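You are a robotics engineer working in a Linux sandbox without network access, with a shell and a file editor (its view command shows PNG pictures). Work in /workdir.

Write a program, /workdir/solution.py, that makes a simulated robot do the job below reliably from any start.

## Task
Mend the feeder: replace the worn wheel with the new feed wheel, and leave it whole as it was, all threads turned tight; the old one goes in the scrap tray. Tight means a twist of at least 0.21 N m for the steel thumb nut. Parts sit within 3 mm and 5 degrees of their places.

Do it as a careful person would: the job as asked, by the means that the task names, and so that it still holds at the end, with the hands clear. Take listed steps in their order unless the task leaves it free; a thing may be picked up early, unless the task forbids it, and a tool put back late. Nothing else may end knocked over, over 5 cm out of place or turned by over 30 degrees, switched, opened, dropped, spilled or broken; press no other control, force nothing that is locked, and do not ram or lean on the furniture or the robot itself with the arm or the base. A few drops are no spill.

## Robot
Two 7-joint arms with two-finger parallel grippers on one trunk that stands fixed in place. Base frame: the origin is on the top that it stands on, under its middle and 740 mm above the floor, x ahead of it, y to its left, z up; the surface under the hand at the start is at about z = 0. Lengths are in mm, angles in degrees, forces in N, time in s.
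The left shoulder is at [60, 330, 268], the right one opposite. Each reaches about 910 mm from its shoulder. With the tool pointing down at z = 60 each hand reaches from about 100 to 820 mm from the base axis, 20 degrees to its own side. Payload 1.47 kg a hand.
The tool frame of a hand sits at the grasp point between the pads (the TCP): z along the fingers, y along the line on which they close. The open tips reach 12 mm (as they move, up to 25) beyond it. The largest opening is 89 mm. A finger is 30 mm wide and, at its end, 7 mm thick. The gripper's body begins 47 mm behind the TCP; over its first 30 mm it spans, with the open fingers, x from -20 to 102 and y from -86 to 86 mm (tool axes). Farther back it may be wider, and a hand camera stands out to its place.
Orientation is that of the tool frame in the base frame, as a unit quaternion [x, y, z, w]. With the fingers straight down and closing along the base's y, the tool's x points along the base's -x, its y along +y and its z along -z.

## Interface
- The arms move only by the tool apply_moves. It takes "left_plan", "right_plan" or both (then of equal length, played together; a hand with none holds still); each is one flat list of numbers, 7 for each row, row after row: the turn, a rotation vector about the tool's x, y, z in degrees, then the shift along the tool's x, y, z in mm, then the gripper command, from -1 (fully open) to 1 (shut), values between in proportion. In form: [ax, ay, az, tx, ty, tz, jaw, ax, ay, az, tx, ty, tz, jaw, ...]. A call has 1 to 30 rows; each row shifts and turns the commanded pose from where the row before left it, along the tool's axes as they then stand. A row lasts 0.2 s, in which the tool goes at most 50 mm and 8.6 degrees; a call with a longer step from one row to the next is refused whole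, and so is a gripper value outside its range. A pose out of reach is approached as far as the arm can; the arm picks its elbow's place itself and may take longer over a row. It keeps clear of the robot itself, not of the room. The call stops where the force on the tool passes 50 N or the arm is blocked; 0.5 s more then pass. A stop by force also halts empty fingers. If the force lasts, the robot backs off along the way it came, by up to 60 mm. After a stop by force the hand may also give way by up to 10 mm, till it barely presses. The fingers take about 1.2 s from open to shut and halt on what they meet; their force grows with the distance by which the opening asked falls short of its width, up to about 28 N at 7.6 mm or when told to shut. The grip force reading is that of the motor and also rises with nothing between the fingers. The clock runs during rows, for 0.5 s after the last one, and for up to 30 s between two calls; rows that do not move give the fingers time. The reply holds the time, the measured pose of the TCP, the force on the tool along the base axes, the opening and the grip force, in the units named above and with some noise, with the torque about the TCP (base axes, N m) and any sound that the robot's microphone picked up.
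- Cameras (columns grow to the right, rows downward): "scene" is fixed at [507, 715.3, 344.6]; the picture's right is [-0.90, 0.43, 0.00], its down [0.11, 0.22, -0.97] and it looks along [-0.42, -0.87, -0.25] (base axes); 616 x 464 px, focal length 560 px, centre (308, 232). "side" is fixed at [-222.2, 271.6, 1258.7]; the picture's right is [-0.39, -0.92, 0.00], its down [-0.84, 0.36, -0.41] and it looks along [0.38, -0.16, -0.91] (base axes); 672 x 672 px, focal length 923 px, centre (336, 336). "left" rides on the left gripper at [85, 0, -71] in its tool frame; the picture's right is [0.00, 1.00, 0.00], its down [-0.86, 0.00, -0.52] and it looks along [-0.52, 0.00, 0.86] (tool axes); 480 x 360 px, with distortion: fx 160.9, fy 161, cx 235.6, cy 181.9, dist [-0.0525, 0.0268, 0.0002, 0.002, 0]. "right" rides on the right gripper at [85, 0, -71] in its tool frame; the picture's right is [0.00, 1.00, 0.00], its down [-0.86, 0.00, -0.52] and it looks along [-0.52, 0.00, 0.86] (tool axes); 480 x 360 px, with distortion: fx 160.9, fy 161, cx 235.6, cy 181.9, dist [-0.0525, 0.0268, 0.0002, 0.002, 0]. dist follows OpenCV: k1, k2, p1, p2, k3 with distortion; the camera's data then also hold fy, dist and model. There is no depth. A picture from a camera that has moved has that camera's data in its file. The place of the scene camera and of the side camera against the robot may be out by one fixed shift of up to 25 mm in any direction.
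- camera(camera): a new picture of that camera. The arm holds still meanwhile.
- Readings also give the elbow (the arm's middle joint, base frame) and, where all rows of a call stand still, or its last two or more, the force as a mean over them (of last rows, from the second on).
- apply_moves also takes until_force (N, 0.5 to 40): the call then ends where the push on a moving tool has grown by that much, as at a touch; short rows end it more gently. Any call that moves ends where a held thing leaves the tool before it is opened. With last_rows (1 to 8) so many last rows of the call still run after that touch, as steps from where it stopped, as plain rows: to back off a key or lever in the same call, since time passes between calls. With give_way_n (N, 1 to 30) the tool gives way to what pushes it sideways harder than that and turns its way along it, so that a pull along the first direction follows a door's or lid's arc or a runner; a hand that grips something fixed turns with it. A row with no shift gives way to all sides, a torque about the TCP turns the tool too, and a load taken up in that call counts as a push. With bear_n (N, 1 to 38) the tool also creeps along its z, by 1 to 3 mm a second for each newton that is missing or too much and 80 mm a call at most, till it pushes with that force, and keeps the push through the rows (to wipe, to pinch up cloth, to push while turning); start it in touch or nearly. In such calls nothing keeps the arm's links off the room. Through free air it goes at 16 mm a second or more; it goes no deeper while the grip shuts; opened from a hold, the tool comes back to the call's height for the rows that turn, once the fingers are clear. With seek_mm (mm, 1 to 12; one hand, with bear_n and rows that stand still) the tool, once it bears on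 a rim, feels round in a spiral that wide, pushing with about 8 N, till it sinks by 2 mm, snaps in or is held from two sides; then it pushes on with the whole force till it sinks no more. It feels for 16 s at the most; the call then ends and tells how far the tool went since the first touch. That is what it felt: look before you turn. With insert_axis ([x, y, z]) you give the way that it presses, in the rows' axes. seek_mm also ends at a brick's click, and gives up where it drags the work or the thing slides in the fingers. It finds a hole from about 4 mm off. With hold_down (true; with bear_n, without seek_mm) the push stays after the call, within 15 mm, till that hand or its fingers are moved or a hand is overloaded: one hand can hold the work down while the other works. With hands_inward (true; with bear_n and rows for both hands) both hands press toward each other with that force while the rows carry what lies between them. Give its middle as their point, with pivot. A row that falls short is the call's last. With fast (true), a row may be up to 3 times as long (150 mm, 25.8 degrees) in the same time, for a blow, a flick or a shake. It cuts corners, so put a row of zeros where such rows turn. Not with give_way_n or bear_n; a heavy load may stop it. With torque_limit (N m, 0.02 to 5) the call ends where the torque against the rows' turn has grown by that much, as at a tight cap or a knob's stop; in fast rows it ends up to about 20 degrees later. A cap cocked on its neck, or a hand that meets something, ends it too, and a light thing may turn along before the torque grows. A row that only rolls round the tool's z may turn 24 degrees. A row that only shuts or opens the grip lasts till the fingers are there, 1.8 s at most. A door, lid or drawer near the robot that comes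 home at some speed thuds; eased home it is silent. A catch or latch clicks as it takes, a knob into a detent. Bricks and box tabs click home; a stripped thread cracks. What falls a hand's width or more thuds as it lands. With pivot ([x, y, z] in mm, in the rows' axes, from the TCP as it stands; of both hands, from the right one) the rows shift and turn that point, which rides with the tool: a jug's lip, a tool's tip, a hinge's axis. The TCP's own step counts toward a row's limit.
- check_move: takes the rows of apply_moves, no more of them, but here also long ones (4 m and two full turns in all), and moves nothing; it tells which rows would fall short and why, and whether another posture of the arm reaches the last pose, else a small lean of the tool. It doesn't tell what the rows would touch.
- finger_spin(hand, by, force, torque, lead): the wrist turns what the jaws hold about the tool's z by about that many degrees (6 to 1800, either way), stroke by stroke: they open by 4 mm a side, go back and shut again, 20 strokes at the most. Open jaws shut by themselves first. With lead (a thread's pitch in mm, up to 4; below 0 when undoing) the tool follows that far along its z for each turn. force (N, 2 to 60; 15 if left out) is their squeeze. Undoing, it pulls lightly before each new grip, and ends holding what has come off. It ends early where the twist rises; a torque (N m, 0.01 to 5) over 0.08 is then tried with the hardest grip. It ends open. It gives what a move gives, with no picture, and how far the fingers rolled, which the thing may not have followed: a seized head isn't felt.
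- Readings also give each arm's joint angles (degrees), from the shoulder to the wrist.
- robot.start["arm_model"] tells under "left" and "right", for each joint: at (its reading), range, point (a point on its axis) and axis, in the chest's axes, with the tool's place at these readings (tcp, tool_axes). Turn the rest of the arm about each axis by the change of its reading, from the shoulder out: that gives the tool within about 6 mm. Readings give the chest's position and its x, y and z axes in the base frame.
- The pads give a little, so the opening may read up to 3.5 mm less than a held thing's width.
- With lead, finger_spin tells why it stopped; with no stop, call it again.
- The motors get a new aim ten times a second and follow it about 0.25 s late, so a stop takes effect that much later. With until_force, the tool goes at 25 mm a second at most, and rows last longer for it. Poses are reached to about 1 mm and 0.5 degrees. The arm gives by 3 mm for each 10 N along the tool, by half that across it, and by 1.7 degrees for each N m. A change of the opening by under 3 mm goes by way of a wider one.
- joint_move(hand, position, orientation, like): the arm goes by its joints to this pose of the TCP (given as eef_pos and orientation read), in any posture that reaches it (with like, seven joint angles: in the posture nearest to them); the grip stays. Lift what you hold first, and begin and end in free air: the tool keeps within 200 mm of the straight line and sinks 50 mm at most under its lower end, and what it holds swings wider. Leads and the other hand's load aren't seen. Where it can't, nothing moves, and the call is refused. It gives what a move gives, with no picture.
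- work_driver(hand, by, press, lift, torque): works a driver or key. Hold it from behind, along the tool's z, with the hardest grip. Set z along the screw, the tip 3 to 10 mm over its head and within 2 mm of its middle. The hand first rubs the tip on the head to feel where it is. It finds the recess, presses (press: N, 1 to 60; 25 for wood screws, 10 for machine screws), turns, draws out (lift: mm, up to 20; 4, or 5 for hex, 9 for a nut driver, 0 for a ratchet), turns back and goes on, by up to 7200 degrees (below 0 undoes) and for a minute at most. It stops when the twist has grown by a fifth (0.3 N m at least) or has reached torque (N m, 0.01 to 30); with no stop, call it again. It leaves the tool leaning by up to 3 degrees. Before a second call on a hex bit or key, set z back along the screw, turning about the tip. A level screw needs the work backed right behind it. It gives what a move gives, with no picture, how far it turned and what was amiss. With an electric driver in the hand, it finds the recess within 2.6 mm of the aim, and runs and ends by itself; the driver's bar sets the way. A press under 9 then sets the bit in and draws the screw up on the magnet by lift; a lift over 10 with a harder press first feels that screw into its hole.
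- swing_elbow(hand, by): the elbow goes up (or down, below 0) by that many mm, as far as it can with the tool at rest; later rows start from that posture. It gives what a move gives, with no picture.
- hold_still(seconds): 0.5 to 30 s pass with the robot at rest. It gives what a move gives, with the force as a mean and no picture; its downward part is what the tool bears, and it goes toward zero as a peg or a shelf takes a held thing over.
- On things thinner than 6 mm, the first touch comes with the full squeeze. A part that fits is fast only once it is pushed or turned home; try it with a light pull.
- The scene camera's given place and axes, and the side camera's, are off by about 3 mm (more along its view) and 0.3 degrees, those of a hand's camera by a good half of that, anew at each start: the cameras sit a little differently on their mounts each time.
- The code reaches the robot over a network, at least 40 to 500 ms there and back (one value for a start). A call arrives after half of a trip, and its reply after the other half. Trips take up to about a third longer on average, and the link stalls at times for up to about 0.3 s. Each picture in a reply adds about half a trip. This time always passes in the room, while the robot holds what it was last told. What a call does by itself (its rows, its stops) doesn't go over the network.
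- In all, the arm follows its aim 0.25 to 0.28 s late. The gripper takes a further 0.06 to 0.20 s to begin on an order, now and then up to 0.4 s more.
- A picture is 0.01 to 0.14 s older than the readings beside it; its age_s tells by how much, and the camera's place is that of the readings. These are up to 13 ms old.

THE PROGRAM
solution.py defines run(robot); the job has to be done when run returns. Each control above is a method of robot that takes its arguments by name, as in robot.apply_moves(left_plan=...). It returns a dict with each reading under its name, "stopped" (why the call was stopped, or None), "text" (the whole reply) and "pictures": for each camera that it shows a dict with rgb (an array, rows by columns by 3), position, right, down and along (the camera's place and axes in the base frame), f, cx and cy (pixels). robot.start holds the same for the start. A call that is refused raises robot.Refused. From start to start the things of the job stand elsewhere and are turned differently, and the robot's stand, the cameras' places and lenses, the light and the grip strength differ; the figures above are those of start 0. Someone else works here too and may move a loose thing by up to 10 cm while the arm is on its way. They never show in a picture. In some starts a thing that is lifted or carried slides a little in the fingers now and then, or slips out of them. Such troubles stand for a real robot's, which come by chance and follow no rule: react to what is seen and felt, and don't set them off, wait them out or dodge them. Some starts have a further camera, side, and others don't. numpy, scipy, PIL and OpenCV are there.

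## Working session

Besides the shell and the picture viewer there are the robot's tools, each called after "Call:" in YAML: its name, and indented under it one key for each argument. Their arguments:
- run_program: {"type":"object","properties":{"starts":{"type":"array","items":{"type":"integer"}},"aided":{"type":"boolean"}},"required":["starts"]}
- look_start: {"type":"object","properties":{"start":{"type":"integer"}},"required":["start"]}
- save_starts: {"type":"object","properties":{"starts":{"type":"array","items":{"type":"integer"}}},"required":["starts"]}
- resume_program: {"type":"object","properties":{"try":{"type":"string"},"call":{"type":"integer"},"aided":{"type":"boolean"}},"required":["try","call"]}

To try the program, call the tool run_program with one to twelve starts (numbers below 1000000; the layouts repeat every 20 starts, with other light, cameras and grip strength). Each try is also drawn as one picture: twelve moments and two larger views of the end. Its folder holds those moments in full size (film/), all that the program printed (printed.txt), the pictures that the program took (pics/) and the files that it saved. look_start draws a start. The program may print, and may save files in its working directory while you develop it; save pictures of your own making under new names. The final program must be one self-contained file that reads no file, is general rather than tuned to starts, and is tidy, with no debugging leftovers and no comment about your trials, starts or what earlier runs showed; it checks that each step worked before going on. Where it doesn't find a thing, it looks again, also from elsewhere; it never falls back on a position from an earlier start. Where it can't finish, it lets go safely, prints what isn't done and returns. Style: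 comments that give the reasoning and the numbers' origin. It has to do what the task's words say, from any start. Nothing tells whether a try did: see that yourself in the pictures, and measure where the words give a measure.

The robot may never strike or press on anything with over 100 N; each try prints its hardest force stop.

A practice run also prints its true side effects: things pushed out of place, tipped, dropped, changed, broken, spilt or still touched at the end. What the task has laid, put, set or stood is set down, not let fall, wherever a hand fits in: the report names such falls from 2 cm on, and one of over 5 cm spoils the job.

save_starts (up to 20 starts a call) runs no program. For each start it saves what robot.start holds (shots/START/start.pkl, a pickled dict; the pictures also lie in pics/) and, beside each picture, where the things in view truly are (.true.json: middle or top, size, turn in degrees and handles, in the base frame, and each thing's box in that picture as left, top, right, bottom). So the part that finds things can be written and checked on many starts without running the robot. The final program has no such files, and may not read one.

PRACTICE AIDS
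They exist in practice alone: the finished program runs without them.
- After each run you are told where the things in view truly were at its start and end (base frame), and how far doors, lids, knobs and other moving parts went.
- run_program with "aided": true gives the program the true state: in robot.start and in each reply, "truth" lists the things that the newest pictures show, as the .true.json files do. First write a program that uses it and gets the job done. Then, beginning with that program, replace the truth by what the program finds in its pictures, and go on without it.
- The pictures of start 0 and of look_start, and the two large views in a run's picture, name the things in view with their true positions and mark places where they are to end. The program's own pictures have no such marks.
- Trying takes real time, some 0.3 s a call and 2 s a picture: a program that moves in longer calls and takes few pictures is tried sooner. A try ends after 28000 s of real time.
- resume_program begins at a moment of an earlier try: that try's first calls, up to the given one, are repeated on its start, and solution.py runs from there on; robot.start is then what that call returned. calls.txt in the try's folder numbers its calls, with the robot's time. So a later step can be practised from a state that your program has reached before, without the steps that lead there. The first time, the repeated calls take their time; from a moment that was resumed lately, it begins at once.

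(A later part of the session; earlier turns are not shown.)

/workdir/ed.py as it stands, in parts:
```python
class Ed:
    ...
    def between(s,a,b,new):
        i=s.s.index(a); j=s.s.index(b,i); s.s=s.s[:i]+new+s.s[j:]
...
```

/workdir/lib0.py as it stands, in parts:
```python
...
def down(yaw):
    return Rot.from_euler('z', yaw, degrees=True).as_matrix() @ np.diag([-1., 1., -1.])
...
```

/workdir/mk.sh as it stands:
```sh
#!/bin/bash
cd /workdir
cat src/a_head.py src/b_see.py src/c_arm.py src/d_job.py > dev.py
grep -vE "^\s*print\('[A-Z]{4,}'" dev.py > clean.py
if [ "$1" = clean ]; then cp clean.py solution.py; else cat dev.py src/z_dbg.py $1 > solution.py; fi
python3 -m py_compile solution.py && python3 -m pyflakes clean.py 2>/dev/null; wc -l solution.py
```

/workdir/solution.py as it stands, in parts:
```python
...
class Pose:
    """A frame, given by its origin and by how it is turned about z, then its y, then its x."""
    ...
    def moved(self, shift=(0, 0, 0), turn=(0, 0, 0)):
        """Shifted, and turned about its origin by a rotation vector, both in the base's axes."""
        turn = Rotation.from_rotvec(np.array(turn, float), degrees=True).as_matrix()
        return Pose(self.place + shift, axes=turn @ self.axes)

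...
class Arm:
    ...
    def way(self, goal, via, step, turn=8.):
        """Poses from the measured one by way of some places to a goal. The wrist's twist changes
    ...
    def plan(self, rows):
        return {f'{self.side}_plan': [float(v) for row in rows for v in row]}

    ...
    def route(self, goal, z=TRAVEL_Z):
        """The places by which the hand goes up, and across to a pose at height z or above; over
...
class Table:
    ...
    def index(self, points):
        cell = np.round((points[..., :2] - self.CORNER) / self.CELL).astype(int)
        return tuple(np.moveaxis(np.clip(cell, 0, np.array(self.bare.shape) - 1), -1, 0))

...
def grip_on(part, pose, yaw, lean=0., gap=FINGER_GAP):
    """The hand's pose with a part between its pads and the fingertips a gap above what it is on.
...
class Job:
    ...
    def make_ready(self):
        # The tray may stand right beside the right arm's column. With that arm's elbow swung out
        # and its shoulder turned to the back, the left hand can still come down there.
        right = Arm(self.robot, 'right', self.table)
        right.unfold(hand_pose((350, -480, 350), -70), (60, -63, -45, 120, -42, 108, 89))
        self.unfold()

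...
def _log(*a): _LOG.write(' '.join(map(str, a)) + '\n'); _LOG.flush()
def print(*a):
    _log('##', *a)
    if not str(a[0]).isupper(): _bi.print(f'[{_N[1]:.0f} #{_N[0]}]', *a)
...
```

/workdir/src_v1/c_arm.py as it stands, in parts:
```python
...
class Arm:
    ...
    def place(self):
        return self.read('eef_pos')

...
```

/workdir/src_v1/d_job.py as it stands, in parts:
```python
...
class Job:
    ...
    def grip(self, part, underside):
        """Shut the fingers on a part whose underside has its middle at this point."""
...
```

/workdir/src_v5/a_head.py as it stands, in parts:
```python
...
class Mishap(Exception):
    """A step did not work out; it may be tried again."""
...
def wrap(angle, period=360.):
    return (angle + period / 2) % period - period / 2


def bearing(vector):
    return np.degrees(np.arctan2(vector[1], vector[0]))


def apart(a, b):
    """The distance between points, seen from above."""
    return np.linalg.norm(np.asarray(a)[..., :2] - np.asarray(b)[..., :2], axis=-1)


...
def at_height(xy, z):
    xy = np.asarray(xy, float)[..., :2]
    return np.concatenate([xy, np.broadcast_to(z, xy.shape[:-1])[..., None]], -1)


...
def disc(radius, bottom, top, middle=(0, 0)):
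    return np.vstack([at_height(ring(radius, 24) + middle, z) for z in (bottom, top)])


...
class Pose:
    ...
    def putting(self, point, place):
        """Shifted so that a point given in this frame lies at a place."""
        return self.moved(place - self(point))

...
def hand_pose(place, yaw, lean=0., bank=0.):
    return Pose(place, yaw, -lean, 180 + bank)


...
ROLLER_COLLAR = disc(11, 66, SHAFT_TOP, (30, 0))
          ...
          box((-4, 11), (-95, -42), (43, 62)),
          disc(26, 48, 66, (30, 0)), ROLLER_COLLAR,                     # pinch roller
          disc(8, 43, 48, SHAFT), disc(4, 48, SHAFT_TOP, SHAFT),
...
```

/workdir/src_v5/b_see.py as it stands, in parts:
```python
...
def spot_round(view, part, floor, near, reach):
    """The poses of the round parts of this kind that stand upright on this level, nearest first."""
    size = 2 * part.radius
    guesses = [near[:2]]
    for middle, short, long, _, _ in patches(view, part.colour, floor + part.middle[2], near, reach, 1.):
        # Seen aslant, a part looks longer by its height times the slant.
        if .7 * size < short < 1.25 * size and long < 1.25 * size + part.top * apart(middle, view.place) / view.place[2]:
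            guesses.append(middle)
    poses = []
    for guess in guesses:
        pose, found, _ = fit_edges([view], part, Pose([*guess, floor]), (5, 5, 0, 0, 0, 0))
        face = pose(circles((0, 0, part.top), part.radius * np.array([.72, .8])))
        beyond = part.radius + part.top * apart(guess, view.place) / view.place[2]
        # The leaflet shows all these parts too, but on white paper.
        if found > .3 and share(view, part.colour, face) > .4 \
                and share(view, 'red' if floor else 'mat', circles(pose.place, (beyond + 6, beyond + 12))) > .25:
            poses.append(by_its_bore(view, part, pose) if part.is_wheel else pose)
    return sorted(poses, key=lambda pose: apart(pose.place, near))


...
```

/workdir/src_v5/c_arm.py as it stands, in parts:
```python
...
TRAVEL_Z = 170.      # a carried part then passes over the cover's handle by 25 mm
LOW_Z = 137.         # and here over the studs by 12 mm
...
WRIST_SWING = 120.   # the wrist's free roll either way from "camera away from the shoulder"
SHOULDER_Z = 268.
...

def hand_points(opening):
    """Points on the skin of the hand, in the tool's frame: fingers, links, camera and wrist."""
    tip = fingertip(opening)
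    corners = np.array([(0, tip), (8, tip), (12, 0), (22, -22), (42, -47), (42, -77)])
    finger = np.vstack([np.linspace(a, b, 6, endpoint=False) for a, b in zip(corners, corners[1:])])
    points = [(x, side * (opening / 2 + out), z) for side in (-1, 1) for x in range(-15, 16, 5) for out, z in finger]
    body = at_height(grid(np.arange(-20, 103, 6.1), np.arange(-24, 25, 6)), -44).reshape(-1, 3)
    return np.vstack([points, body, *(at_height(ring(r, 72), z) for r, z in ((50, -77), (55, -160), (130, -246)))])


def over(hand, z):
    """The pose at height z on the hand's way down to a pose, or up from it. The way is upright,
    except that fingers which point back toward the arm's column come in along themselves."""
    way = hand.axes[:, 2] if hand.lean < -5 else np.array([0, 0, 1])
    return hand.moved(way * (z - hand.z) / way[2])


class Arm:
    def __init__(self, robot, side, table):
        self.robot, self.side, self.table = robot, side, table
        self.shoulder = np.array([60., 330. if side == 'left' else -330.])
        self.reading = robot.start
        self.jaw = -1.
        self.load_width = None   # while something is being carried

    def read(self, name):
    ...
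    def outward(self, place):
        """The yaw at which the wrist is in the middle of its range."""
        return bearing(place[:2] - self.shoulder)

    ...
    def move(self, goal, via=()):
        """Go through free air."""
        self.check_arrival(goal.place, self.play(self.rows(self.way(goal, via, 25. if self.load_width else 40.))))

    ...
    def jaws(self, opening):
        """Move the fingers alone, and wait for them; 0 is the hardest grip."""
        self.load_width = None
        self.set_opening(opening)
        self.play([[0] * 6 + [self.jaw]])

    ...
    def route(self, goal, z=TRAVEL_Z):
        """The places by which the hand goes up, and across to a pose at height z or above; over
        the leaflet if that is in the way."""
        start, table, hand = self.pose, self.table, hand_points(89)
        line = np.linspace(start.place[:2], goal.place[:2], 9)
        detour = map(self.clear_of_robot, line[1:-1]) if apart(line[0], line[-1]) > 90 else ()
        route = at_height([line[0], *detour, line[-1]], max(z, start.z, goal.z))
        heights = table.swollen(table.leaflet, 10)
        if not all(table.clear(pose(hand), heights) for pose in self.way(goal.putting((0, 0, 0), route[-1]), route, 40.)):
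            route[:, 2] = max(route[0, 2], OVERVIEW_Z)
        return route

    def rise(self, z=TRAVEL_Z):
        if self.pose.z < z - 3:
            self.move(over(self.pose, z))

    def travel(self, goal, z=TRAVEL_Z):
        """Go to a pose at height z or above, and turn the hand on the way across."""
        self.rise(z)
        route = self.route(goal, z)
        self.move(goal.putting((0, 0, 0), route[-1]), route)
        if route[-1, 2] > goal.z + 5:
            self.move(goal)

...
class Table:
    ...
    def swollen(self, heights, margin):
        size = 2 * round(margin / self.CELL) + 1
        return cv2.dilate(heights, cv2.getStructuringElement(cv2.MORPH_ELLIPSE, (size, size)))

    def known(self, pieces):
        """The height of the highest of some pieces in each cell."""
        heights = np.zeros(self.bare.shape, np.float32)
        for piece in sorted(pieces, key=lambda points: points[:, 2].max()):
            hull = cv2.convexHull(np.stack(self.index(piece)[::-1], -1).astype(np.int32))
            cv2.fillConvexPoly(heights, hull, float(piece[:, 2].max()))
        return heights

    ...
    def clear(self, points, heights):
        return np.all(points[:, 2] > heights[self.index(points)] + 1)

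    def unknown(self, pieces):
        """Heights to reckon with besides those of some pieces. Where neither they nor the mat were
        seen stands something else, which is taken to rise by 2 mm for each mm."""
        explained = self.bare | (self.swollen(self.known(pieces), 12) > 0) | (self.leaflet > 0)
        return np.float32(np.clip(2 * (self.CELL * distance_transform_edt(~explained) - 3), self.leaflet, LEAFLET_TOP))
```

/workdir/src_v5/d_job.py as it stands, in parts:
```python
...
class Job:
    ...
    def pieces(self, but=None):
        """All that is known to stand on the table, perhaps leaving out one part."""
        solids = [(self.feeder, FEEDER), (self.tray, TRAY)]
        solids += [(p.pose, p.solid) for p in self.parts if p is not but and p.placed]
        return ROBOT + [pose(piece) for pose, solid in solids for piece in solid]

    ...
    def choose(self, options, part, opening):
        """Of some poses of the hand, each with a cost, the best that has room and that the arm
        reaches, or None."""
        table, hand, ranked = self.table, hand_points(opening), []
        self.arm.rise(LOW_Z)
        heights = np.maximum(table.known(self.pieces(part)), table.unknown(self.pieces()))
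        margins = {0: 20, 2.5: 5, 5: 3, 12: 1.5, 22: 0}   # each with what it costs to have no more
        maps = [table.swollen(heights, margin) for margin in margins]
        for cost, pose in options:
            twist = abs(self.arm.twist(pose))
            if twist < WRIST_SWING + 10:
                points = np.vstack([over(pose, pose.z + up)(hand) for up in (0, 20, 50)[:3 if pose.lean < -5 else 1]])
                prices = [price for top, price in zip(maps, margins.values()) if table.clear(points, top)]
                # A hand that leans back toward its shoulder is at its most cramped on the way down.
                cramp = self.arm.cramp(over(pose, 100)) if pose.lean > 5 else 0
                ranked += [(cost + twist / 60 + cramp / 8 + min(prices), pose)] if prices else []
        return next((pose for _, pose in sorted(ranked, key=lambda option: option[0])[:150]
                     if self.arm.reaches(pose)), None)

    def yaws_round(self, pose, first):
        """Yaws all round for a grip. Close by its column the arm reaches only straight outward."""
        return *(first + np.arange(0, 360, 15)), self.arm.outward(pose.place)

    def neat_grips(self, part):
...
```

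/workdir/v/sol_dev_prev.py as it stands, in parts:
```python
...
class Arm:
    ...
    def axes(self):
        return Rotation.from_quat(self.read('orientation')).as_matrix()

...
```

```bash
cd /workdir; cp good_v5.py solution.py; grep -vE "CHK|##" runs/043_start8/log.txt | cut -c1-330 | head -80
```

```text
1 [0.8] make_ready>unfold [383.6, -78.4, 364.0] h180.0 tl [0. 0.] F [0.3, -0.1, 0.0] Tz 0.0 w 88.7 g 0.0 J 42,-13,-4,108,-1,85,-141  
2 [2.0] make_ready>unfold [312.7, -134.8, 363.3] h180.0 tl [0.1 0.1] F [0.1, -0.6, 0.4] Tz 0.0 w 88.7 g 0.0 J 42,-30,-3,123,-2,87,-141  
3 [7.2] make_ready>unfold [350.0, -480.3, 350.1] h-70.0 tl [0.2 0.1] F [-0.8, 0.1, -0.9] Tz 0.0 w 88.7 g 0.1 J 55,-59,-45,121,-39,104,86  
4 [8.0] make_ready>unfold>unfold [357.6, 159.5, 365.8] h180.0 tl [0. 0.] F [0.4, 0.1, 0.0] Tz 0.0 w 88.8 g 0.0 J 61,-28,-23,119,-11,88,-139  
5 [8.8] make_ready>unfold>unfold [337.4, 170.9, 366.0] h180.0 tl [ 0.1 -0.1] F [-0.1, 0.3, 0.0] Tz 0.01 w 88.8 g 0.0 J 60,-33,-21,122,-11,89,-138  
6 [13.1] make_ready>unfold>unfold [290.0, 99.7, 350.2] h-0.1 tl [ 0. -0.] F [-0.4, -1.2, -0.5] Tz -0.01 w 88.8 g 0.0 J 42,-30,2,124,1,85,44  
-90 170 30 100 8 left hand would fall short: row 8 (row 8: the arm would meet the robot's body; short by 21.0 mm and 0.0 degrees; no clear posture reaches the last pose from here; it does with the tool turned by [12.0, 7.0, 5.0] degrees about the base axes)
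-90 170 45 79 8 left hand would fall short: row 8 (row 8: the arm would meet the robot's body; short by 7.0 mm and 0.0 degrees; no clear posture reaches the last pose from here; it does with the tool turned by [2.0, 10.0, 11.0] degrees about the base axes)
-90 170 58 100 8 left hand would fall short: row 4, 5, 6, 7, 8 (row 4: the arm would meet the robot's body; short by 18.0 mm and 5.0 degrees; no clear posture reaches the last pose from here; it does with the tool turned by [1.0, 8.0, 13.0] degrees about the base axes)
-90 -170 30 100 15 left hand would fall short: row 15 (row 15: the arm would meet the robot's body; short by 14.0 mm and 0.0 degrees; no clear posture reaches the last pose from here; it does with the tool turned by [9.0, 11.0, 5.0] degrees about the base axes)
-90 -170 45 73 16 left hand would fall short: row 16 (row 16: the arm would meet the robot's body; short by 10.0 mm and 0.0 degrees; no clear posture reaches the last pose from here; it does with the tool turned by [12.0, -6.0, -7.0] degrees about the base axes)
-90 150 30 100 8 left hand would fall short: row 8 (row 8: the arm would meet the robot's body; short by 20.0 mm and 0.0 degrees; no clear posture reaches the last pose from here; it does with the tool turned by [6.0, 11.0, 7.0] degrees about the base axes)
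-90 150 45 100 8 left hand would fall short: row 5, 6, 7, 8 (row 5: the arm would meet the robot's body; short by 61.0 mm and 16.0 degrees; no clear posture reaches the last pose from here; it does with the tool turned by [5.0, 9.0, 11.0] degrees about the base axes)
-90 150 58 100 8 left hand would fall short: row 4, 5, 6, 7, 8 (row 4: the arm would meet the robot's body; short by 17.0 mm and 4.0 degrees; no clear posture reaches the last pose from here; it does with the tool turned by [-4.0, -7.0, -13.0] degrees about the base axes)
-90 -150 30 100 15 left hand would fall short: row 15 (row 15: the arm would meet the robot's body; short by 14.0 mm and 0.0 degrees; no clear posture reaches the last pose from here; it does with the tool turned by [5.0, 13.0, 5.0] degrees about the base axes)
-90 -150 45 85 15 left hand would fall short: row 15 (row 15: the arm would meet the robot's body; short by 17.0 mm and 0.0 degrees; no clear posture reaches the last pose from here; it does with the tool turned by [26.0, -2.0, -15.0] degrees about the base axes)
-90 -150 58 85 15 left hand would fall short: row 15 (row 15: the arm would meet the robot's body; short by 10.0 mm and 0.0 degrees; no clear posture reaches the last pose from here; it does with the tool turned by [12.0, 0.0, -9.0] degrees about the base axes)
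-55 170 30 100 8 left hand would fall short: row 8 (row 8: the arm would meet the robot's body; short by 22.0 mm and 0.0 degrees; no clear posture reaches the last pose from here; it does with the tool turned by [6.0, 13.0, 5.0] degrees about the base axes)
-55 170 45 73 8 left hand would fall short: row 8 (row 8: the arm would meet the robot's body; short by 7.0 mm and 0.0 degrees; no clear posture reaches the last pose from here; it does with the tool turned by [14.0, 6.0, 0.0] degrees about the base axes)
-55 -170 30 100 12 left hand would fall short: row 12 (row 12: the arm would meet the robot's body; short by 16.0 mm and 0.0 degrees; no clear posture reaches the last pose from here; it does with the tool turned by [1.0, 14.0, 5.0] degrees about the base axes)
-55 -170 45 85 12 left hand would fall short: row 12 (row 12: the arm would meet the robot's body; short by 4.0 mm and 0.0 degrees; no clear posture reaches the last pose from here; it does with the tool turned by [13.0, 2.0, -8.0] degrees about the base axes)
-55 -170 58 79 13 left hand would fall short: row 13 (row 13: the arm would meet the robot's body; short by 4.0 mm and 0.0 degrees; no clear posture reaches the last pose from here; it does with the tool turned by [11.0, 4.0, -9.0] degrees about the base axes)
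-55 150 30 100 7 left hand would fall short: row 7 (row 7: the arm would meet the robot's body; short by 34.0 mm and 0.0 degrees; no clear posture reaches the last pose from here; it does with the tool turned by [-1.0, 13.0, 7.0] degrees about the base axes)
-55 150 45 85 7 left hand would fall short: row 7 (row 7: the arm would meet the robot's body; short by 4.0 mm and 0.0 degrees; no clear posture reaches the last pose from here; it does with the tool turned by [-1.0, 11.0, 11.0] degrees about the base axes)
-55 150 58 73 7 left hand would fall short: row 7 (row 7: the arm would meet the robot's body; short by 12.0 mm and 0.0 degrees; no clear posture reaches the last pose from here; it does with the tool turned by [-1.0, 8.0, 13.0] degrees about the base axes)
-55 -150 30 100 12 left hand would fall short: row 12 (row 12: the arm would meet the robot's body; short by 14.0 mm and 0.0 degrees; no clear posture reaches the last pose from here; it does with the tool turned by [26.0, 12.0, -11.0] degrees about the base axes)
-55 -150 45 100 12 left hand would fall short: row 12 (row 12: the arm would meet the robot's body; short by 9.0 mm and 0.0 degrees; no clear posture reaches the last pose from here; it does with the tool turned by [11.0, 6.0, -8.0] degrees about the base axes)
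-55 -150 58 85 12 left hand would fall short: row 12 (row 12: the arm would meet the robot's body; short by 24.0 mm and 0.0 degrees; no clear posture reaches the last pose from here; it does with the tool turned by [19.0, 15.0, -18.0] degrees about the base axes)
0 170 30 100 11 left hand would fall short: row 11 (row 11: the arm would meet the robot's body; short by 31.0 mm and 0.0 degrees; no clear posture reaches the last pose from here; it does with the tool turned by [-7.0, 12.0, 5.0] degrees about the base axes)
0 170 45 85 12 left hand would fall short: row 12 (row 12: the arm would meet the robot's body; short by 5.0 mm and 0.0 degrees; no clear posture reaches the last pose from here; it does with the tool turned by [-10.0, 2.0, 11.0] degrees about the base axes)
0 170 58 79 12 left hand would fall short: row 12 (row 12: the arm would meet the robot's body; short by 4.0 mm and 0.0 degrees; no clear posture reaches the last pose from here; it does with the tool turned by [-8.0, 1.0, 13.0] degrees about the base axes)
0 -170 30 100 11 left hand would fall short: row 11 (row 11: the arm would meet the robot's body; short by 32.0 mm and 0.0 degrees; no clear posture reaches the last pose from here; it does with the tool turned by [-3.0, 15.0, 0.0] degrees about the base axes)
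0 -170 45 85 11 left hand would fall short: row 11 (row 11: the arm would meet the robot's body; short by 6.0 mm and 0.0 degrees; no clear posture reaches the last pose from here; it does with the tool turned by [-3.0, 15.0, 0.0] degrees about the base axes)
0 -170 58 79 11 left hand would fall short: row 11 (row 11: the arm would meet the robot's body; short by 7.0 mm and 0.0 degrees; no clear posture reaches the last pose from here; it does with the tool turned by [-3.0, 15.0, 0.0] degrees about the base axes)
0 150 30 100 10 left hand would fall short: row 10 (row 10: the arm would meet the robot's body; short by 27.0 mm and 0.0 degrees; no clear posture reaches the last pose from here; it does with the tool turned by [-23.0, 13.0, 15.0] degrees about the base axes)
0 150 45 100 11 left hand would fall short: row 11 (row 11: the arm would meet the robot's body; short by 10.0 mm and 0.0 degrees; no clear posture reaches the last pose from here; it does with the tool turned by [-9.0, 5.0, 11.0] degrees about the base axes)
0 150 58 85 11 left hand would fall short: row 11 (row 11: the arm would meet the robot's body; short by 25.0 mm and 0.0 degrees; no clear posture reaches the last pose from here; it does with the tool turned by [-14.0, 8.0, 25.0] degrees about the base axes)
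0 -150 30 100 10 left hand would fall short: row 10 (row 10: the arm would meet the robot's body; short by 25.0 mm and 0.0 degrees; no clear posture reaches the last pose from here; it does with the tool turned by [5.0, 28.0, -11.0] degrees about the base axes)
0 -150 45 100 11 left hand would fall short: row 11 (row 11: the arm would meet the robot's body; short by 14.0 mm and 0.0 degrees; no clear posture reaches the last pose from here; it does with the tool turned by [1.0, 13.0, -7.0] degrees about the base axes)
0 -150 58 100 11 left hand would fall short: row 11 (row 11: the arm would meet the robot's body; short by 5.0 mm and 0.0 degrees; no clear posture reaches the last pose from here; it does with the tool turned by [-8.0, 13.0, 0.0] degrees about the base axes)
60 170 30 100 15 left hand would fall short: row 15 (row 15: the arm would meet the robot's body; short by 28.0 mm and 0.0 degrees; no clear posture reaches the last pose from here; it does with the tool turned by [-14.0, 0.0, 5.0] degrees about the base axes)
60 170 45 85 15 left hand would fall short: row 15 (row 15: the arm would meet the robot's body; short by 6.0 mm and 0.0 degrees; no clear posture reaches the last pose from here; it does with the tool turned by [-7.0, -8.0, 11.0] degrees about the base axes)
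60 170 58 79 15 left hand would fall short: row 15 (row 15: the arm would meet the robot's body; short by 7.0 mm and 0.0 degrees; no clear posture reaches the last pose from here; it does with the tool turned by [-5.0, -6.0, 13.0] degrees about the base axes)
60 -170 30 100 11 left hand would fall short: row 11 (row 11: the arm would meet the robot's body; short by 24.0 mm and 0.0 degrees; no clear posture reaches the last pose from here; it does with the tool turned by [-13.0, -5.0, 5.0] degrees about the base axes)
60 -170 45 79 11 left hand would fall short: row 11 (row 11: the arm would meet the robot's body; short by 7.0 mm and 0.0 degrees; no clear posture reaches the last pose from here; it does with the tool turned by [-13.0, -3.0, 8.0] degrees about the base axes)
60 150 30 100 14 left hand would fall short: row 14 (row 14: the arm would meet the robot's body; short by 21.0 mm and 0.0 degrees; no clear posture reaches the last pose from here; it does with the tool turned by [-22.0, -13.0, 15.0] degrees about the base axes)
60 150 45 100 15 left hand would fall short: row 15 (row 15: the arm would meet the robot's body; short by 12.0 mm and 0.0 degrees; no clear posture reaches the last pose from here; it does with the tool turned by [-9.0, -5.0, 11.0] degrees about the base axes)
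60 150 58 85 15 left hand would fall short: row 15 (row 15: the arm would meet the robot's body; short by 27.0 mm and 0.0 degrees; no clear posture reaches the last pose from here; it does with the tool turned by [-14.0, -8.0, 25.0] degrees about the base axes)
60 -150 30 100 10 left hand would fall short: row 10 (row 10: the arm would meet the robot's body; short by 24.0 mm and 0.0 degrees; no clear posture reaches the last pose from here; it does with the tool turned by [-15.0, 0.0, 0.0] degrees about the base axes)
60 -150 45 79 11 left hand would fall short: row 11 (row 11: the arm would meet the robot's body; short by 11.0 mm and 0.0 degrees; no clear posture reaches the last pose from here; it does with the tool turned by [-11.0, 7.0, -8.0] degrees about the base axes)
60 -150 58 73 11 left hand would fall short: row 11 (row 11: the arm would meet the robot's body; short by 10.0 mm and 0.0 degrees; no clear posture reaches the last pose from here; it does with the tool turned by [-11.0, 6.0, -9.0] degrees about the base axes)
110 170 30 100 19 left hand would fall short: row 19 (row 19: the arm would meet the robot's body; short by 24.0 mm and 0.0 degrees; no clear posture reaches the last pose from here; it does with the tool turned by [-9.0, -11.0, 5.0] degrees about the base axes)
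110 170 45 73 18 left hand would fall short: row 18 (row 18: the arm would meet the robot's body; short by 6.0 mm and 0.0 degrees; no clear posture reaches the last pose from here; it does with the tool turned by [-15.0, -3.0, 0.0] degrees about the base axes)
110 -170 30 100 13 left hand would fall short: row 13 (row 13: the arm would meet the robot's body; short by 15.0 mm and 0.0 degrees; no clear posture reaches the last pose from here; it does with the tool turned by [-5.0, -13.0, 5.0] degrees about the base axes)
110 -170 45 85 13 left hand would fall short: row 13 (row 13: the arm would meet the robot's body; short by 8.0 mm and 0.0 degrees; no clear posture reaches the last pose from here; it does with the tool turned by [-13.0, 1.0, -7.0] degrees about the base axes)
110 -170 58 79 13 left hand would fall short: row 13 (row 13: the arm would meet the robot's body; short by 10.0 mm and 0.0 degrees; no clear posture reaches the last pose from here; it does with the tool turned by [-12.0, 0.0, -9.0] degrees about the base axes)
110 150 30 100 18 left hand would fall short: row 18 (row 18: the arm would meet the robot's body; short by 10.0 mm and 0.0 degrees; no clear posture reaches the last pose from here; it does with the tool turned by [-2.0, -13.0, 7.0] degrees about the base axes)
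110 150 45 85 18 left hand would fall short: row 18 (row 18: the arm would meet the robot's body; short by 13.0 mm and 0.0 degrees; no clear posture reaches the last pose from here; it does with the tool turned by [-2.0, -10.0, 11.0] degrees about the base axes)
110 150 58 85 18 left hand would fall short: row 18 (row 18: the arm would meet the robot's body; short by 4.0 mm and 0.0 degrees; no clear posture reaches the last pose from here; it does with the tool turned by [-1.0, -8.0, 13.0] degrees about the base axes)
110 -150 30 100 13 left hand would fall short: row 13 (row 13: the arm would meet the robot's body; short by 19.0 mm and 0.0 degrees; no clear posture reaches the last pose from here; it does with the tool turned by [-28.0, -4.0, -11.0] degrees about the base axes)
110 -150 45 100 13 left hand would fall short: row 13 (row 13: the arm would meet the robot's body; short by 13.0 mm and 0.0 degrees; no clear posture reaches the last pose from here; it does with the tool turned by [-13.0, -3.0, -8.0] degrees about the base axes)
110 -150 58 100 13 left hand would fall short: row 13 (row 13: the arm would meet the robot's body; short by 6.0 mm and 0.0 degrees; no clear posture reaches the last pose from here; it does with the tool turned by [-11.0, -5.0, -9.0] degrees about the base axes)
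```

```bash
cd /workdir; tail -40 runs/031_start100/solution.py | cut -c1-220; cat > v/p.py <<'E'


def _run(robot):
    job = Job(robot); nut = job.nuts[0]
    job.make_ready()
    arm = job.arm
    for b in -110, -75, -55, -35, -15, 10, 35, 60, 90:
        u = np.array([np.cos(np.radians(b)), np.sin(np.radians(b))])
        for twist in 174, -174, 162, -162:
            res = []
            for lean in 50, 58, 66:
                best = None
                for d in 85, 79, 73:
                    pose = Pose([*(np.array((60, 330)) + d * u), 0])
                    goal = grip_on(nut, pose, b + twist, lean, 2.5)
                    back = goal.axes[:, 2] * -1 + (0, 0, 1)
                    pre = goal.moved(back / back[2] * 155)
                    rows = arm.rows(arm.way(pre, arm.route(pre), 80., 25.) + [goal])
                    text = robot.check_move(**arm.plan(rows))['text']
                    if 'fall short' in text:
                        _log(b, twist, lean, d, len(rows), text[:300])
                        if best is None: best = text[32:text.index('(')] + '/' + str(len(rows))
                        break
                    best = d
                res.append((lean, best))
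            print('bearing', b, 'twist', twist, res)
E
./mk.sh v/p.py
```

```text
                _log(_N[0], _where(), 'PIC', _N[2], [(t['name'][-6:], *map(int, t['centre']), int(t['yaw']), t['tilt']) for t in r.get('truth', []) if 'centre' in t and t['name'] not in ('leaflet', 'pinch roller')])
            elif name == 'check_move':
                if 'fall short' in r['text']: _log(_N[0], _where(), 'CHK', r['text'][26:110].replace('\n', ' '))
            else:
                s.last = r; _N[1] = r['time_s']; h = 'right' if 'right_plan' in kw or kw.get('hand') == 'right' else 'left'
                R = Rotation.from_quat(r[h + '_orientation']).as_matrix()
                extra = {k: r[k] for k in r if not k.startswith(('left_', 'right_', 'chest', 'left j', 'right j')) and k not in ('stopped', 'text', 'time_s', 'pictures', 'truth', 'arm_model', 'stops so far', 'head pan, t
                _log(_N[0], f"[{r['time_s']:.1f}]", _where(), r[h + '_eef_pos'], 'h%.1f' % (bearing(R[:2, 1]) + 90), 'tl', (R[:2, 2] * 57.3).round(1), 'F', r[h + '_wrist_force'], 'Tz', r[h + '_wrist_torque'][2], 'w', r[h
            return r
        return call
_JOB = []
_init = Job.__init__
def _init2(self, robot): _init(self, robot); _JOB.append(self)
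Job.__init__ = _init2
_run = run
def run(robot):
    np.set_printoptions(precision=2, suppress=True, linewidth=250)
    try: _run(_Spy(robot))
    except Exception:
        _log(_tb.format_exc()); raise
    finally:
        j = _JOB[0]; _pk.dump(dict(bare=j.table.bare, mount=j.mount), open('end.pkl', 'wb'))


def _run(robot):
    import re
    job = Job(robot); job.make_ready(); arm = job.arm; arm.jaws(0)
    for b in (-58, 20):
        u = np.array([np.cos(np.radians(b)), np.sin(np.radians(b))])
        for lean, bank in ((0, 0), (-15, 0), (-30, 0), (-45, 0), (30, 0), (58, 0), (0, 25), (0, -25), (0, 45), (0, -45), (-25, 30), (-25, -30)):
            out = []
            for twist in (-125, -90, -45, 0, 45, 90, 125):
                P = lambda r, z: hand_pose((0, 0, 0), b + twist, lean, bank).putting((0, 0, 24), [*(arm.shoulder + r * u), z])
                rows = arm.rows(arm.way(P(260, 200), (), 80., 25.) + [P(260, 20), P(150, 20), P(50, 20)])
                t = robot.check_move(**arm.plan(rows))['text']
                m = re.search(r'row ([0-9, ]+) \(row (\d+): (.*?); short by ([0-9.]+) mm and ([0-9.]+)', t)
                if not m: out.append('  ok'); continue
                out.append('%3d%s' % (50 + float(m[4]), m[3][0]) if int(m[2]) == len(rows) else '   -')
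            _bi.print(b, '%4d %4d' % (lean, bank), *out)
    _bi.print(t)
1676 solution.py
```

Call:
run_program:
  starts: [8]

```text
start 8: the program ran to its end; ended at 39 s after 238 calls; force stops 0; side effects: none; picture: runs/044_start8/film.png
truly, at the start (base frame, mm): feeder cover middle [343.0, 80.0, 98.0], turned -90.0 degrees; feed wheel middle [183.0, 1.0, 9.0], turned -23.0 degrees; pinch roller middle [373.0, 80.0, 57.0], turned -90.0 degrees; steel thumb nut middle [312.0, 152.0, 97.0], turned -90.0 degrees; steel thumb nut middle [312.0, 8.0, 97.0], turned -90.0 degrees; worn wheel middle [320.0, 80.0, 57.0], turned -90.0 degrees; scrap tray top [178.0, -112.0, 4.0], turned 179.0 degrees; leaflet middle [595.0, 55.0, 133.0], turned -83.0 degrees; scrap tray middle [178.0, -112.0, 14.0], turned 179.0 degrees
truly, at the end (base frame, mm): feeder cover middle [343.0, 80.0, 98.0], turned -90.0 degrees; feed wheel middle [183.0, 1.0, 9.0], turned -23.0 degrees; pinch roller middle [373.0, 80.0, 57.0], turned -90.0 degrees; steel thumb nut middle [312.0, 152.0, 97.0], turned -90.0 degrees; steel thumb nut middle [312.0, 8.0, 97.0], turned -90.0 degrees; worn wheel middle [320.0, 80.0, 57.0], turned -90.0 degrees; scrap tray top [178.0, -112.0, 4.0], turned 179.0 degrees; leaflet middle [595.0, 55.0, 133.0], turned -83.0 degrees; scrap tray middle [178.0, -112.0, 14.0], turned 179.0 degrees
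[13 #9] bearing -110 twist 174 [(50, '6, 7 /7'), (58, '7, 8 /8'), (66, '6, 7, 8 /8')]
[13 #12] bearing -110 twist -174 [(50, '16, 17 /17'), (58, '16, 17 /17'), (66, '15, 16, 17 /17')]
[13 #15] bearing -110 twist 162 [(50, '8 /8'), (58, '8 /8'), (66, '8 /8')]
[13 #18] bearing -110 twist -162 [(50, '16 /16'), (58, '16 /16'), (66, '15, 16 /16')]
[13 #27] bearing -75 twist 174 [(50, 73), (58, 73), (66, 73)]
[13 #36] bearing -75 twist -174 [(50, 79), (58, 73), (66, 73)]
[13 #42] bearing -75 twist 162 [(50, 85), (58, 79), (66, '4, 5, 6, 7 /7')]
[13 #47] bearing -75 twist -162 [(50, '13 /13'), (58, 85), (66, 85)]
[13 #56] bearing -55 twist 174 [(50, 73), (58, 73), (66, 73)]
[13 #64] bearing -55 twist -174 [(50, 85), (58, 79), (66, 79)]
[13 #73] bearing -55 twist 162 [(50, 73), (58, 73), (66, 73)]
[13 #77] bearing -55 twist -162 [(50, '10 /10'), (58, '10 /10'), (66, 85)]
[13 #86] bearing -35 twist 174 [(50, 79), (58, 73), (66, 73)]
[13 #93] bearing -35 twist -174 [(50, 85), (58, 85), (66, 79)]
[13 #102] bearing -35 twist 162 [(50, 79), (58, 73), (66, 73)]
[13 #105] bearing -35 twist -162 [(50, '10 /10'), (58, '10 /10'), (66, '11 /11')]
[13 #114] bearing -15 twist 174 [(50, 79), (58, 73), (66, 73)]
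[13 #121] bearing -15 twist -174 [(50, 85), (58, 85), (66, 79)]
[13 #127] bearing -15 twist 162 [(50, '9 /9'), (58, 85), (66, 79)]
[13 #130] bearing -15 twist -162 [(50, '10 /10'), (58, '10 /10'), (66, '11 /11')]
[13 #138] bearing 10 twist 174 [(50, 85), (58, 79), (66, 79)]
[13 #146] bearing 10 twist -174 [(50, 85), (58, 79), (66, 73)]
[13 #150] bearing 10 twist 162 [(50, '11 /11'), (58, '11 /11'), (66, 85)]
[13 #154] bearing 10 twist -162 [(50, '10 /10'), (58, '10 /10'), (66, 85)]
[13 #161] bearing 35 twist 174 [(50, 85), (58, 85), (66, 79)]
[13 #170] bearing 35 twist -174 [(50, 79), (58, 73), (66, 73)]
[13 #173] bearing 35 twist 162 [(50, '13 /13'), (58, '13 /13'), (66, '13 /13')]
[13 #181] bearing 35 twist -162 [(50, 85), (58, 79), (66, 73)]
[13 #188] bearing 60 twist 174 [(50, 85), (58, 85), (66, 79)]
[13 #197] bearing 60 twist -174 [(50, 73), (58, 73), (66, 73)]
[13 #200] bearing 60 twist 162 [(50, '14 /14'), (58, '14 /14'), (66, '14 /14')]
[13 #209] bearing 60 twist -162 [(50, 73), (58, 73), (66, 73)]
[13 #216] bearing 90 twist 174 [(50, 79), (58, '16 /16'), (66, 79)]
[13 #225] bearing 90 twist -174 [(50, 79), (58, 73), (66, 73)]
[13 #232] bearing 90 twist 162 [(50, 85), (58, 85), (66, 79)]
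[13 #238] bearing 90 twist -162 [(50, '11 /11'), (58, 85), (66, 79)]
```

```bash
cd /workdir; cp good_v5.py solution.py; grep -n "print(" src/*.py | grep -v z_ | cut -c1-200; grep -n "SHOULDER_Z\|\.shoulder\|330" src/[a-d]*.py; tail -5 src/b_see.py; head -5 src/c_arm.py
```

```text
src/d_job.py:197:        print('SEARCH', round(score, 2), round(pose.tilt), [(round(s, 2), round(p.tilt), round(part.lowest(p))) for s, p in fits])
src/d_job.py:209:                print('LOCATE', part.name, pose(part.middle), round(pose.tilt), round(bearing(pose.axes[:, 2])), round(score, 2))
src/d_job.py:577:            print('CHECK', part.name, pose.place - seat.place, round(pose.tilt, 1), round(found, 2))
src/d_job.py:637:        print('TURNS', nut.turns)
src/d_job.py:660:        print('TWISTS', np.round(twists, 2), borne)
src/d_job.py:732:                print(f'Trouble: {trouble}.')
src/d_job.py:743:            print('Not done: ' + '; '.join(name for name, _ in steps[number:]) + '.')
src/d_job.py:745:    print('The feeder is mended.')
src/a_head.py:145:ROBOT = MAST + [disc(r, 0, top, (60, y)) for y in (330, -330) for r, top in ((65, 16), (52, 115))]
src/c_arm.py:7:SHOULDER_Z = 268.
src/c_arm.py:39:        self.shoulder = np.array([60., 330. if side == 'left' else -330.])
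src/c_arm.py:63:        return bearing(place[:2] - self.shoulder)
src/c_arm.py:67:        return max(0., 280 - np.linalg.norm(hand((0, 0, -WRIST_BACK)) - (*self.shoulder, SHOULDER_Z)))
src/c_arm.py:167:        for post in (self.shoulder, np.zeros(2)):
src/c_arm.py:208:        away = self.pose.place[:2] - self.shoulder
src/c_arm.py:209:        for xy in self.pose.place[:2], self.shoulder + away * np.clip(np.hypot(*away), 230, 320) / np.hypot(*away):
src/d_job.py:294:        reach = apart(cells, self.arm.shoulder)
        if part.colour == 'brass' and pitch == 0:
            # Its silhouette is much the same in any attitude, but only upright it shows its dark bore.
            greys = [view.colours(pose(circles((0, 0, part.top), (1, 7.5)))).mean((1, 2)) for view in self.views]
            score += .15 * np.mean([bore < .7 * face for bore, face in greys]) - .05
        return score, pose
# ---------------------------------------------------------------------------------------- moving

TRAVEL_Z = 170.      # a carried part then passes over the cover's handle by 25 mm
LOW_Z = 137.         # and here over the studs by 12 mm
OVERVIEW_Z = LEAFLET_TOP + 55
```

```bash
cd /workdir; cat > e50.py <<'E'
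from ed import Ed
with Ed('a_head.py') as e:
    e("disc(26, 48, 66, (30, 0)), ROLLER_COLLAR,                     # pinch roller", "disc(26, 48, 66, (30, 0)), ROLLER_COLLAR,                   # pinch roller")
with Ed('b_see.py') as e:
    e("""        if .7 * size < short < 1.25 * size and long < 1.25 * size + part.top * apart(middle, view.place) / view.place[2]:
""", """        slant = apart(middle, view.place) / view.place[2]
        if .7 * size < short < 1.25 * size and long < 1.25 * size + part.top * slant:
""")
    e.s += "\n\n"
with Ed('c_arm.py') as e:
    e("""        heights = table.swollen(table.leaflet, 10)
        if not all(table.clear(pose(hand), heights) for pose in self.way(goal.putting((0, 0, 0), route[-1]), route, 40.)):
""", """        heights, poses = table.swollen(table.leaflet, 10), self.way(goal.putting((0, 0, 0), route[-1]), route, 40.)
        if not all(table.clear(pose(hand), heights) for pose in poses):
""")
    e("""SHOULDER_Z = 268.
""", """WRIST_END = 175.     # the roll at which its joint ends
SHOULDER = np.array([60., 330., 268.])   # the left one
""")
    e("""def hand_points(opening):
    \"\"\"Points on the skin of the hand, in the tool's frame: fingers, links, camera and wrist.\"\"\"
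""", """def hand_points(opening, wrist=130):
    \"\"\"Points on the skin of the hand, in the tool's frame: fingers, links, camera and wrist. The
    wrist's housing stands out by 130 mm toward the elbow, which may be on any side.\"\"\"
""")
    e("((50, -77), (55, -160), (130, -246))", "((50, -77), (55, -160), (wrist, -246))")
    e.between("def over(hand, z):", "class Arm:", '''def turned_round(hand):
    """Whether the left hand points at its own column with the camera on top. Only like this does
    it get at a part that has rolled against that column."""
    return hand.lean > 20 and abs(wrap(hand.yaw - bearing(hand.place - SHOULDER))) > 155


def over(hand, z):
    """The pose at height z on the hand's way down to a pose, or up from it. The way is upright,
    except that fingers which point back toward the arm's column come in aslant, under its shoulder."""
    way = hand.axes[:, 2] if hand.lean < -5 else np.array([0, 0, 1])
    if turned_round(hand):
        way = at_height((hand.place - SHOULDER) / apart(hand.place, SHOULDER), 1.8)
    return hand.moved(way * (z - hand.z) / way[2])


''')
    e("self.shoulder = np.array([60., 330. if side == 'left' else -330.])", "self.shoulder = SHOULDER[:2] * (1, 1 if side == 'left' else -1)")
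    e("(*self.shoulder, SHOULDER_Z)", "SHOULDER")
with Ed('d_job.py') as e:
    e.between("        table, hand, ranked = self.table, hand_points(opening), []", "        return next((pose for _, pose in sorted(ranked", '''        table, ranked = self.table, []
        hands = hand_points(opening), hand_points(opening, 55)   # turned round, the wrist's housing is on top
        self.arm.rise(LOW_Z)
        heights = np.maximum(table.known(self.pieces(part)), table.unknown(self.pieces()))
        margins = {0: 20, 2.5: 5, 5: 3, 12: 1.5, 22: 0}   # each with what it costs to have no more
        maps = [table.swollen(heights, margin) for margin in margins]
        for cost, pose in options:
            twist, turned = abs(self.arm.twist(pose)), bool(turned_round(pose))
            if twist < (WRIST_END if turned else WRIST_SWING + 10):
                rises = (0, 20, 50, 80) if turned or pose.lean < -5 else (0,)
                points = np.vstack([over(pose, pose.z + up)(hands[turned]) for up in rises])
                prices = [price for top, price in zip(maps, margins.values()) if table.clear(points, top)]
                # A hand that leans back toward its shoulder is at its most cramped on the way down.
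                cramp = self.arm.cramp(over(pose, 100)) if pose.lean > 5 else 0
                # Elsewhere than at the column, a wrist so near its end is the last resort.
                cost += 30 * (turned != (apart(pose.place, SHOULDER) < 130))
                ranked += [(cost + twist / 60 + cramp / 8 + min(prices), pose)] if prices else []
''')
    e('''        """Yaws all round for a grip. Close by its column the arm reaches only straight outward."""
        return *(first + np.arange(0, 360, 15)), self.arm.outward(pose.place)
''', '''        """Yaws all round for a grip. Close by its column the arm reaches only along a radius."""
        return *(first + np.arange(0, 360, 15)), *(self.arm.outward(pose.place) + np.array([0, 172, -172]))
''')
E
python3 e50.py; cat > v/p.py <<'E'


# ---- drop parts at the column
import random as _r
_rng = _r.Random()
_park = Job.park
_left = {}
def _park2(job, part):
    arm = job.arm
    if part.state == 'held' and not part.is_cover and _left.setdefault(part.name, 2 if part.is_nut else 1) > 0:
        _left[part.name] -= 1
        for _ in range(30):
            b = _rng.uniform(-85, 90); d = 66 + part.radius + _rng.uniform(0, 8)
            u = np.array([np.cos(np.radians(b)), np.sin(np.radians(b))])
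            hand = hand_pose((0, 0, 0), b + _rng.choice((172, -172)), _rng.choice((45, 58))).putting(part.hold(part.middle), [*(SHOULDER[:2] + d * u), 22 + part.radius])
            if job.choose([(0, hand)], part, part.opening): break
        else:
            return _park(job, part)
        arm.travel(over(hand, TRAVEL_Z)); arm.move(hand)
        print('DROP', part.name, round(b), round(d))
        arm.jaws(part.opening)
        raise Mishap('the part slipped in the fingers')
    return _park(job, part)
Job.park = _park2
_steps = Job.steps
Job.steps = lambda job: [s for s in _steps(job)][:6]
E
./mk.sh v/p.py
```

```text
1693 solution.py
```

Call:
run_program:
  starts: [8,11,0,13]
  aided: true

```text
start 8: the program ran to its end; ended at 693 s after 418 calls; force stops 0; side effects: none; picture: runs/045_start8/film.png
truly, at the start (base frame, mm): feeder cover middle [343.0, 80.0, 98.0], turned -90.0 degrees; feed wheel middle [183.0, 1.0, 9.0], turned -23.0 degrees; pinch roller middle [373.0, 80.0, 57.0], turned -90.0 degrees; steel thumb nut middle [312.0, 152.0, 97.0], turned -90.0 degrees; steel thumb nut middle [312.0, 8.0, 97.0], turned -90.0 degrees; worn wheel middle [320.0, 80.0, 57.0], turned -90.0 degrees; scrap tray top [178.0, -112.0, 4.0], turned 179.0 degrees; leaflet middle [595.0, 55.0, 133.0], turned -83.0 degrees; scrap tray middle [178.0, -112.0, 14.0], turned 179.0 degrees
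truly, at the end (base frame, mm): feeder cover middle [334.0, 303.0, 14.0], turned -5.0 degrees; feed wheel middle [183.0, 1.0, 9.0], turned -23.0 degrees; pinch roller middle [373.0, 80.0, 57.0], turned -90.0 degrees; brass collar middle [61.0, 409.0, 9.0], turned 51.0 degrees; brass collar middle [373.0, 80.0, 75.0], turned -90.0 degrees; steel thumb nut middle [451.0, 384.0, 8.0], turned 165.0 degrees; steel thumb nut middle [84.0, 258.0, 8.0], turned 179.0 degrees; worn wheel middle [320.0, 80.0, 57.0], turned -90.0 degrees; scrap tray top [178.0, -112.0, 4.0], turned 179.0 degrees
[144 #90] Trouble: the part slipped in the fingers.
[276 #171] Trouble: the part slipped in the fingers.
[334 #211] Trouble: the part slipped in the fingers.
[401 #243] Trouble: the part slipped in the fingers.
[580 #349] Trouble: the part slipped in the fingers.
[662 #400] Trouble: the part slipped in the fingers.
[693 #418] The feeder is mended.

start 11: the program ran to its end; ended at 662 s after 363 calls; force stops 0; side effects: none; picture: runs/045_start11/film.png
truly, at the start (base frame, mm): feeder cover middle [343.0, 80.0, 98.0], turned -90.0 degrees; feed wheel middle [116.0, -38.0, 9.0], turned 42.0 degrees; pinch roller middle [373.0, 80.0, 57.0], turned -90.0 degrees; steel thumb nut middle [312.0, 152.0, 97.0], turned -90.0 degrees; steel thumb nut middle [312.0, 8.0, 97.0], turned -90.0 degrees; worn wheel middle [320.0, 80.0, 57.0], turned -90.0 degrees; scrap tray top [325.0, -136.0, 4.0], turned 166.0 degrees; leaflet middle [596.0, -81.0, 133.0], turned -97.0 degrees; scrap tray middle [325.0, -136.0, 14.0], turned 166.0 degrees
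truly, at the end (base frame, mm): feeder cover middle [343.0, 80.0, 97.0], turned -90.0 degrees; feed wheel middle [116.0, -38.0, 9.0], turned 42.0 degrees; pinch roller middle [373.0, 80.0, 57.0], turned -90.0 degrees; steel thumb nut middle [97.0, 273.0, 8.0], turned -117.0 degrees; steel thumb nut middle [200.0, 19.0, 8.0], turned 138.0 degrees; worn wheel middle [320.0, 80.0, 57.0], turned -90.0 degrees; scrap tray top [325.0, -136.0, 4.0], turned 166.0 degrees; scrap tray middle [325.0, -136.0, 14.0], turned 166.0 degrees; leaflet middle [596.0, -81.0, 133.0], turned -97.0 degrees
[294 #185] Trouble: the part slipped in the fingers.
[345 #207] Trouble: the fingers have no room at the second thumb nut.
[384 #226] Trouble: the fingers have no room at the second thumb nut.
[423 #245] Trouble: the fingers have no room at the second thumb nut.
[462 #264] Trouble: the fingers have no room at the second thumb nut.
[500 #283] Trouble: the fingers have no room at the second thumb nut.
[539 #302] Trouble: the fingers have no room at the second thumb nut.
[578 #321] Trouble: the fingers have no room at the second thumb nut.
[618 #341] Trouble: the fingers have no room at the second thumb nut.
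[657 #360] Trouble: the fingers have no room at the second thumb nut.
[662 #363] Not done: take off the second thumb nut; take off the cover; take off the collar.

start 0: the program ran to its end; ended at 356 s after 234 calls; force stops 0; side effects: none; picture: runs/045_start0/film.png
truly, at the start (base frame, mm): feeder cover middle [193.0, 130.0, 98.0], turned -90.0 degrees; feed wheel middle [303.0, 8.0, 9.0], turned -126.0 degrees; pinch roller middle [223.0, 130.0, 57.0], turned -90.0 degrees; brass collar middle [223.0, 130.0, 75.0], turned -90.0 degrees; steel thumb nut middle [162.0, 202.0, 97.0], turned -90.0 degrees; steel thumb nut middle [162.0, 58.0, 97.0], turned -90.0 degrees; worn wheel middle [170.0, 130.0, 57.0], turned -90.0 degrees; scrap tray top [258.0, -168.0, 4.0], turned -69.0 degrees; leaflet middle [493.0, 121.0, 133.0], turned -86.0 degrees; scrap tray middle [258.0, -168.0, 14.0], turned -69.0 degrees
truly, at the end (base frame, mm): feeder cover middle [245.0, 440.0, 14.0], turned 31.0 degrees; feed wheel middle [303.0, 8.0, 9.0], turned -126.0 degrees; pinch roller middle [223.0, 130.0, 57.0], turned -90.0 degrees; brass collar middle [78.0, 397.0, 9.0], turned 174.0 degrees; brass collar middle [223.0, 130.0, 75.0], turned -90.0 degrees; steel thumb nut middle [276.0, 306.0, 8.0], turned 62.0 degrees; steel thumb nut middle [201.0, -41.0, 8.0], turned 28.0 degrees; worn wheel middle [170.0, 130.0, 57.0], turned -90.0 degrees; scrap tray top [258.0, -168.0, 4.0], turned -69.0 degrees
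[325 #216] Trouble: the part slipped in the fingers.
[356 #234] The feeder is mended.

start 13: the program ran to its end; ended at 473 s after 280 calls; force stops 0; side effects: none; picture: runs/045_start13/film.png
truly, at the start (base frame, mm): feeder cover middle [193.0, 130.0, 98.0], turned -90.0 degrees; feed wheel middle [58.0, 237.0, 9.0], turned -20.0 degrees; pinch roller middle [223.0, 130.0, 57.0], turned -90.0 degrees; steel thumb nut middle [162.0, 202.0, 97.0], turned -90.0 degrees; steel thumb nut middle [162.0, 58.0, 97.0], turned -90.0 degrees; worn wheel middle [170.0, 130.0, 57.0], turned -90.0 degrees; scrap tray top [110.0, -185.0, 4.0], turned -55.0 degrees; leaflet middle [425.0, 129.0, 133.0], turned -94.0 degrees
truly, at the end (base frame, mm): feeder cover middle [260.0, 426.0, 14.0], turned 26.0 degrees; feed wheel middle [58.0, 237.0, 9.0], turned -20.0 degrees; pinch roller middle [223.0, 130.0, 57.0], turned -90.0 degrees; brass collar middle [185.0, 619.0, 9.0], turned 46.0 degrees; brass collar middle [223.0, 130.0, 75.0], turned -90.0 degrees; steel thumb nut middle [318.0, 617.0, 11.0], turned -100.0 degrees; steel thumb nut middle [200.0, -41.0, 8.0], turned 27.0 degrees; worn wheel middle [170.0, 130.0, 57.0], turned -90.0 degrees; scrap tray top [110.0, -185.0, 4.0], turned -55.0 degrees
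[264 #168] Trouble: the part slipped in the fingers.
[365 #224] Trouble: the part slipped in the fingers.
[473 #280] The feeder is mended.
```

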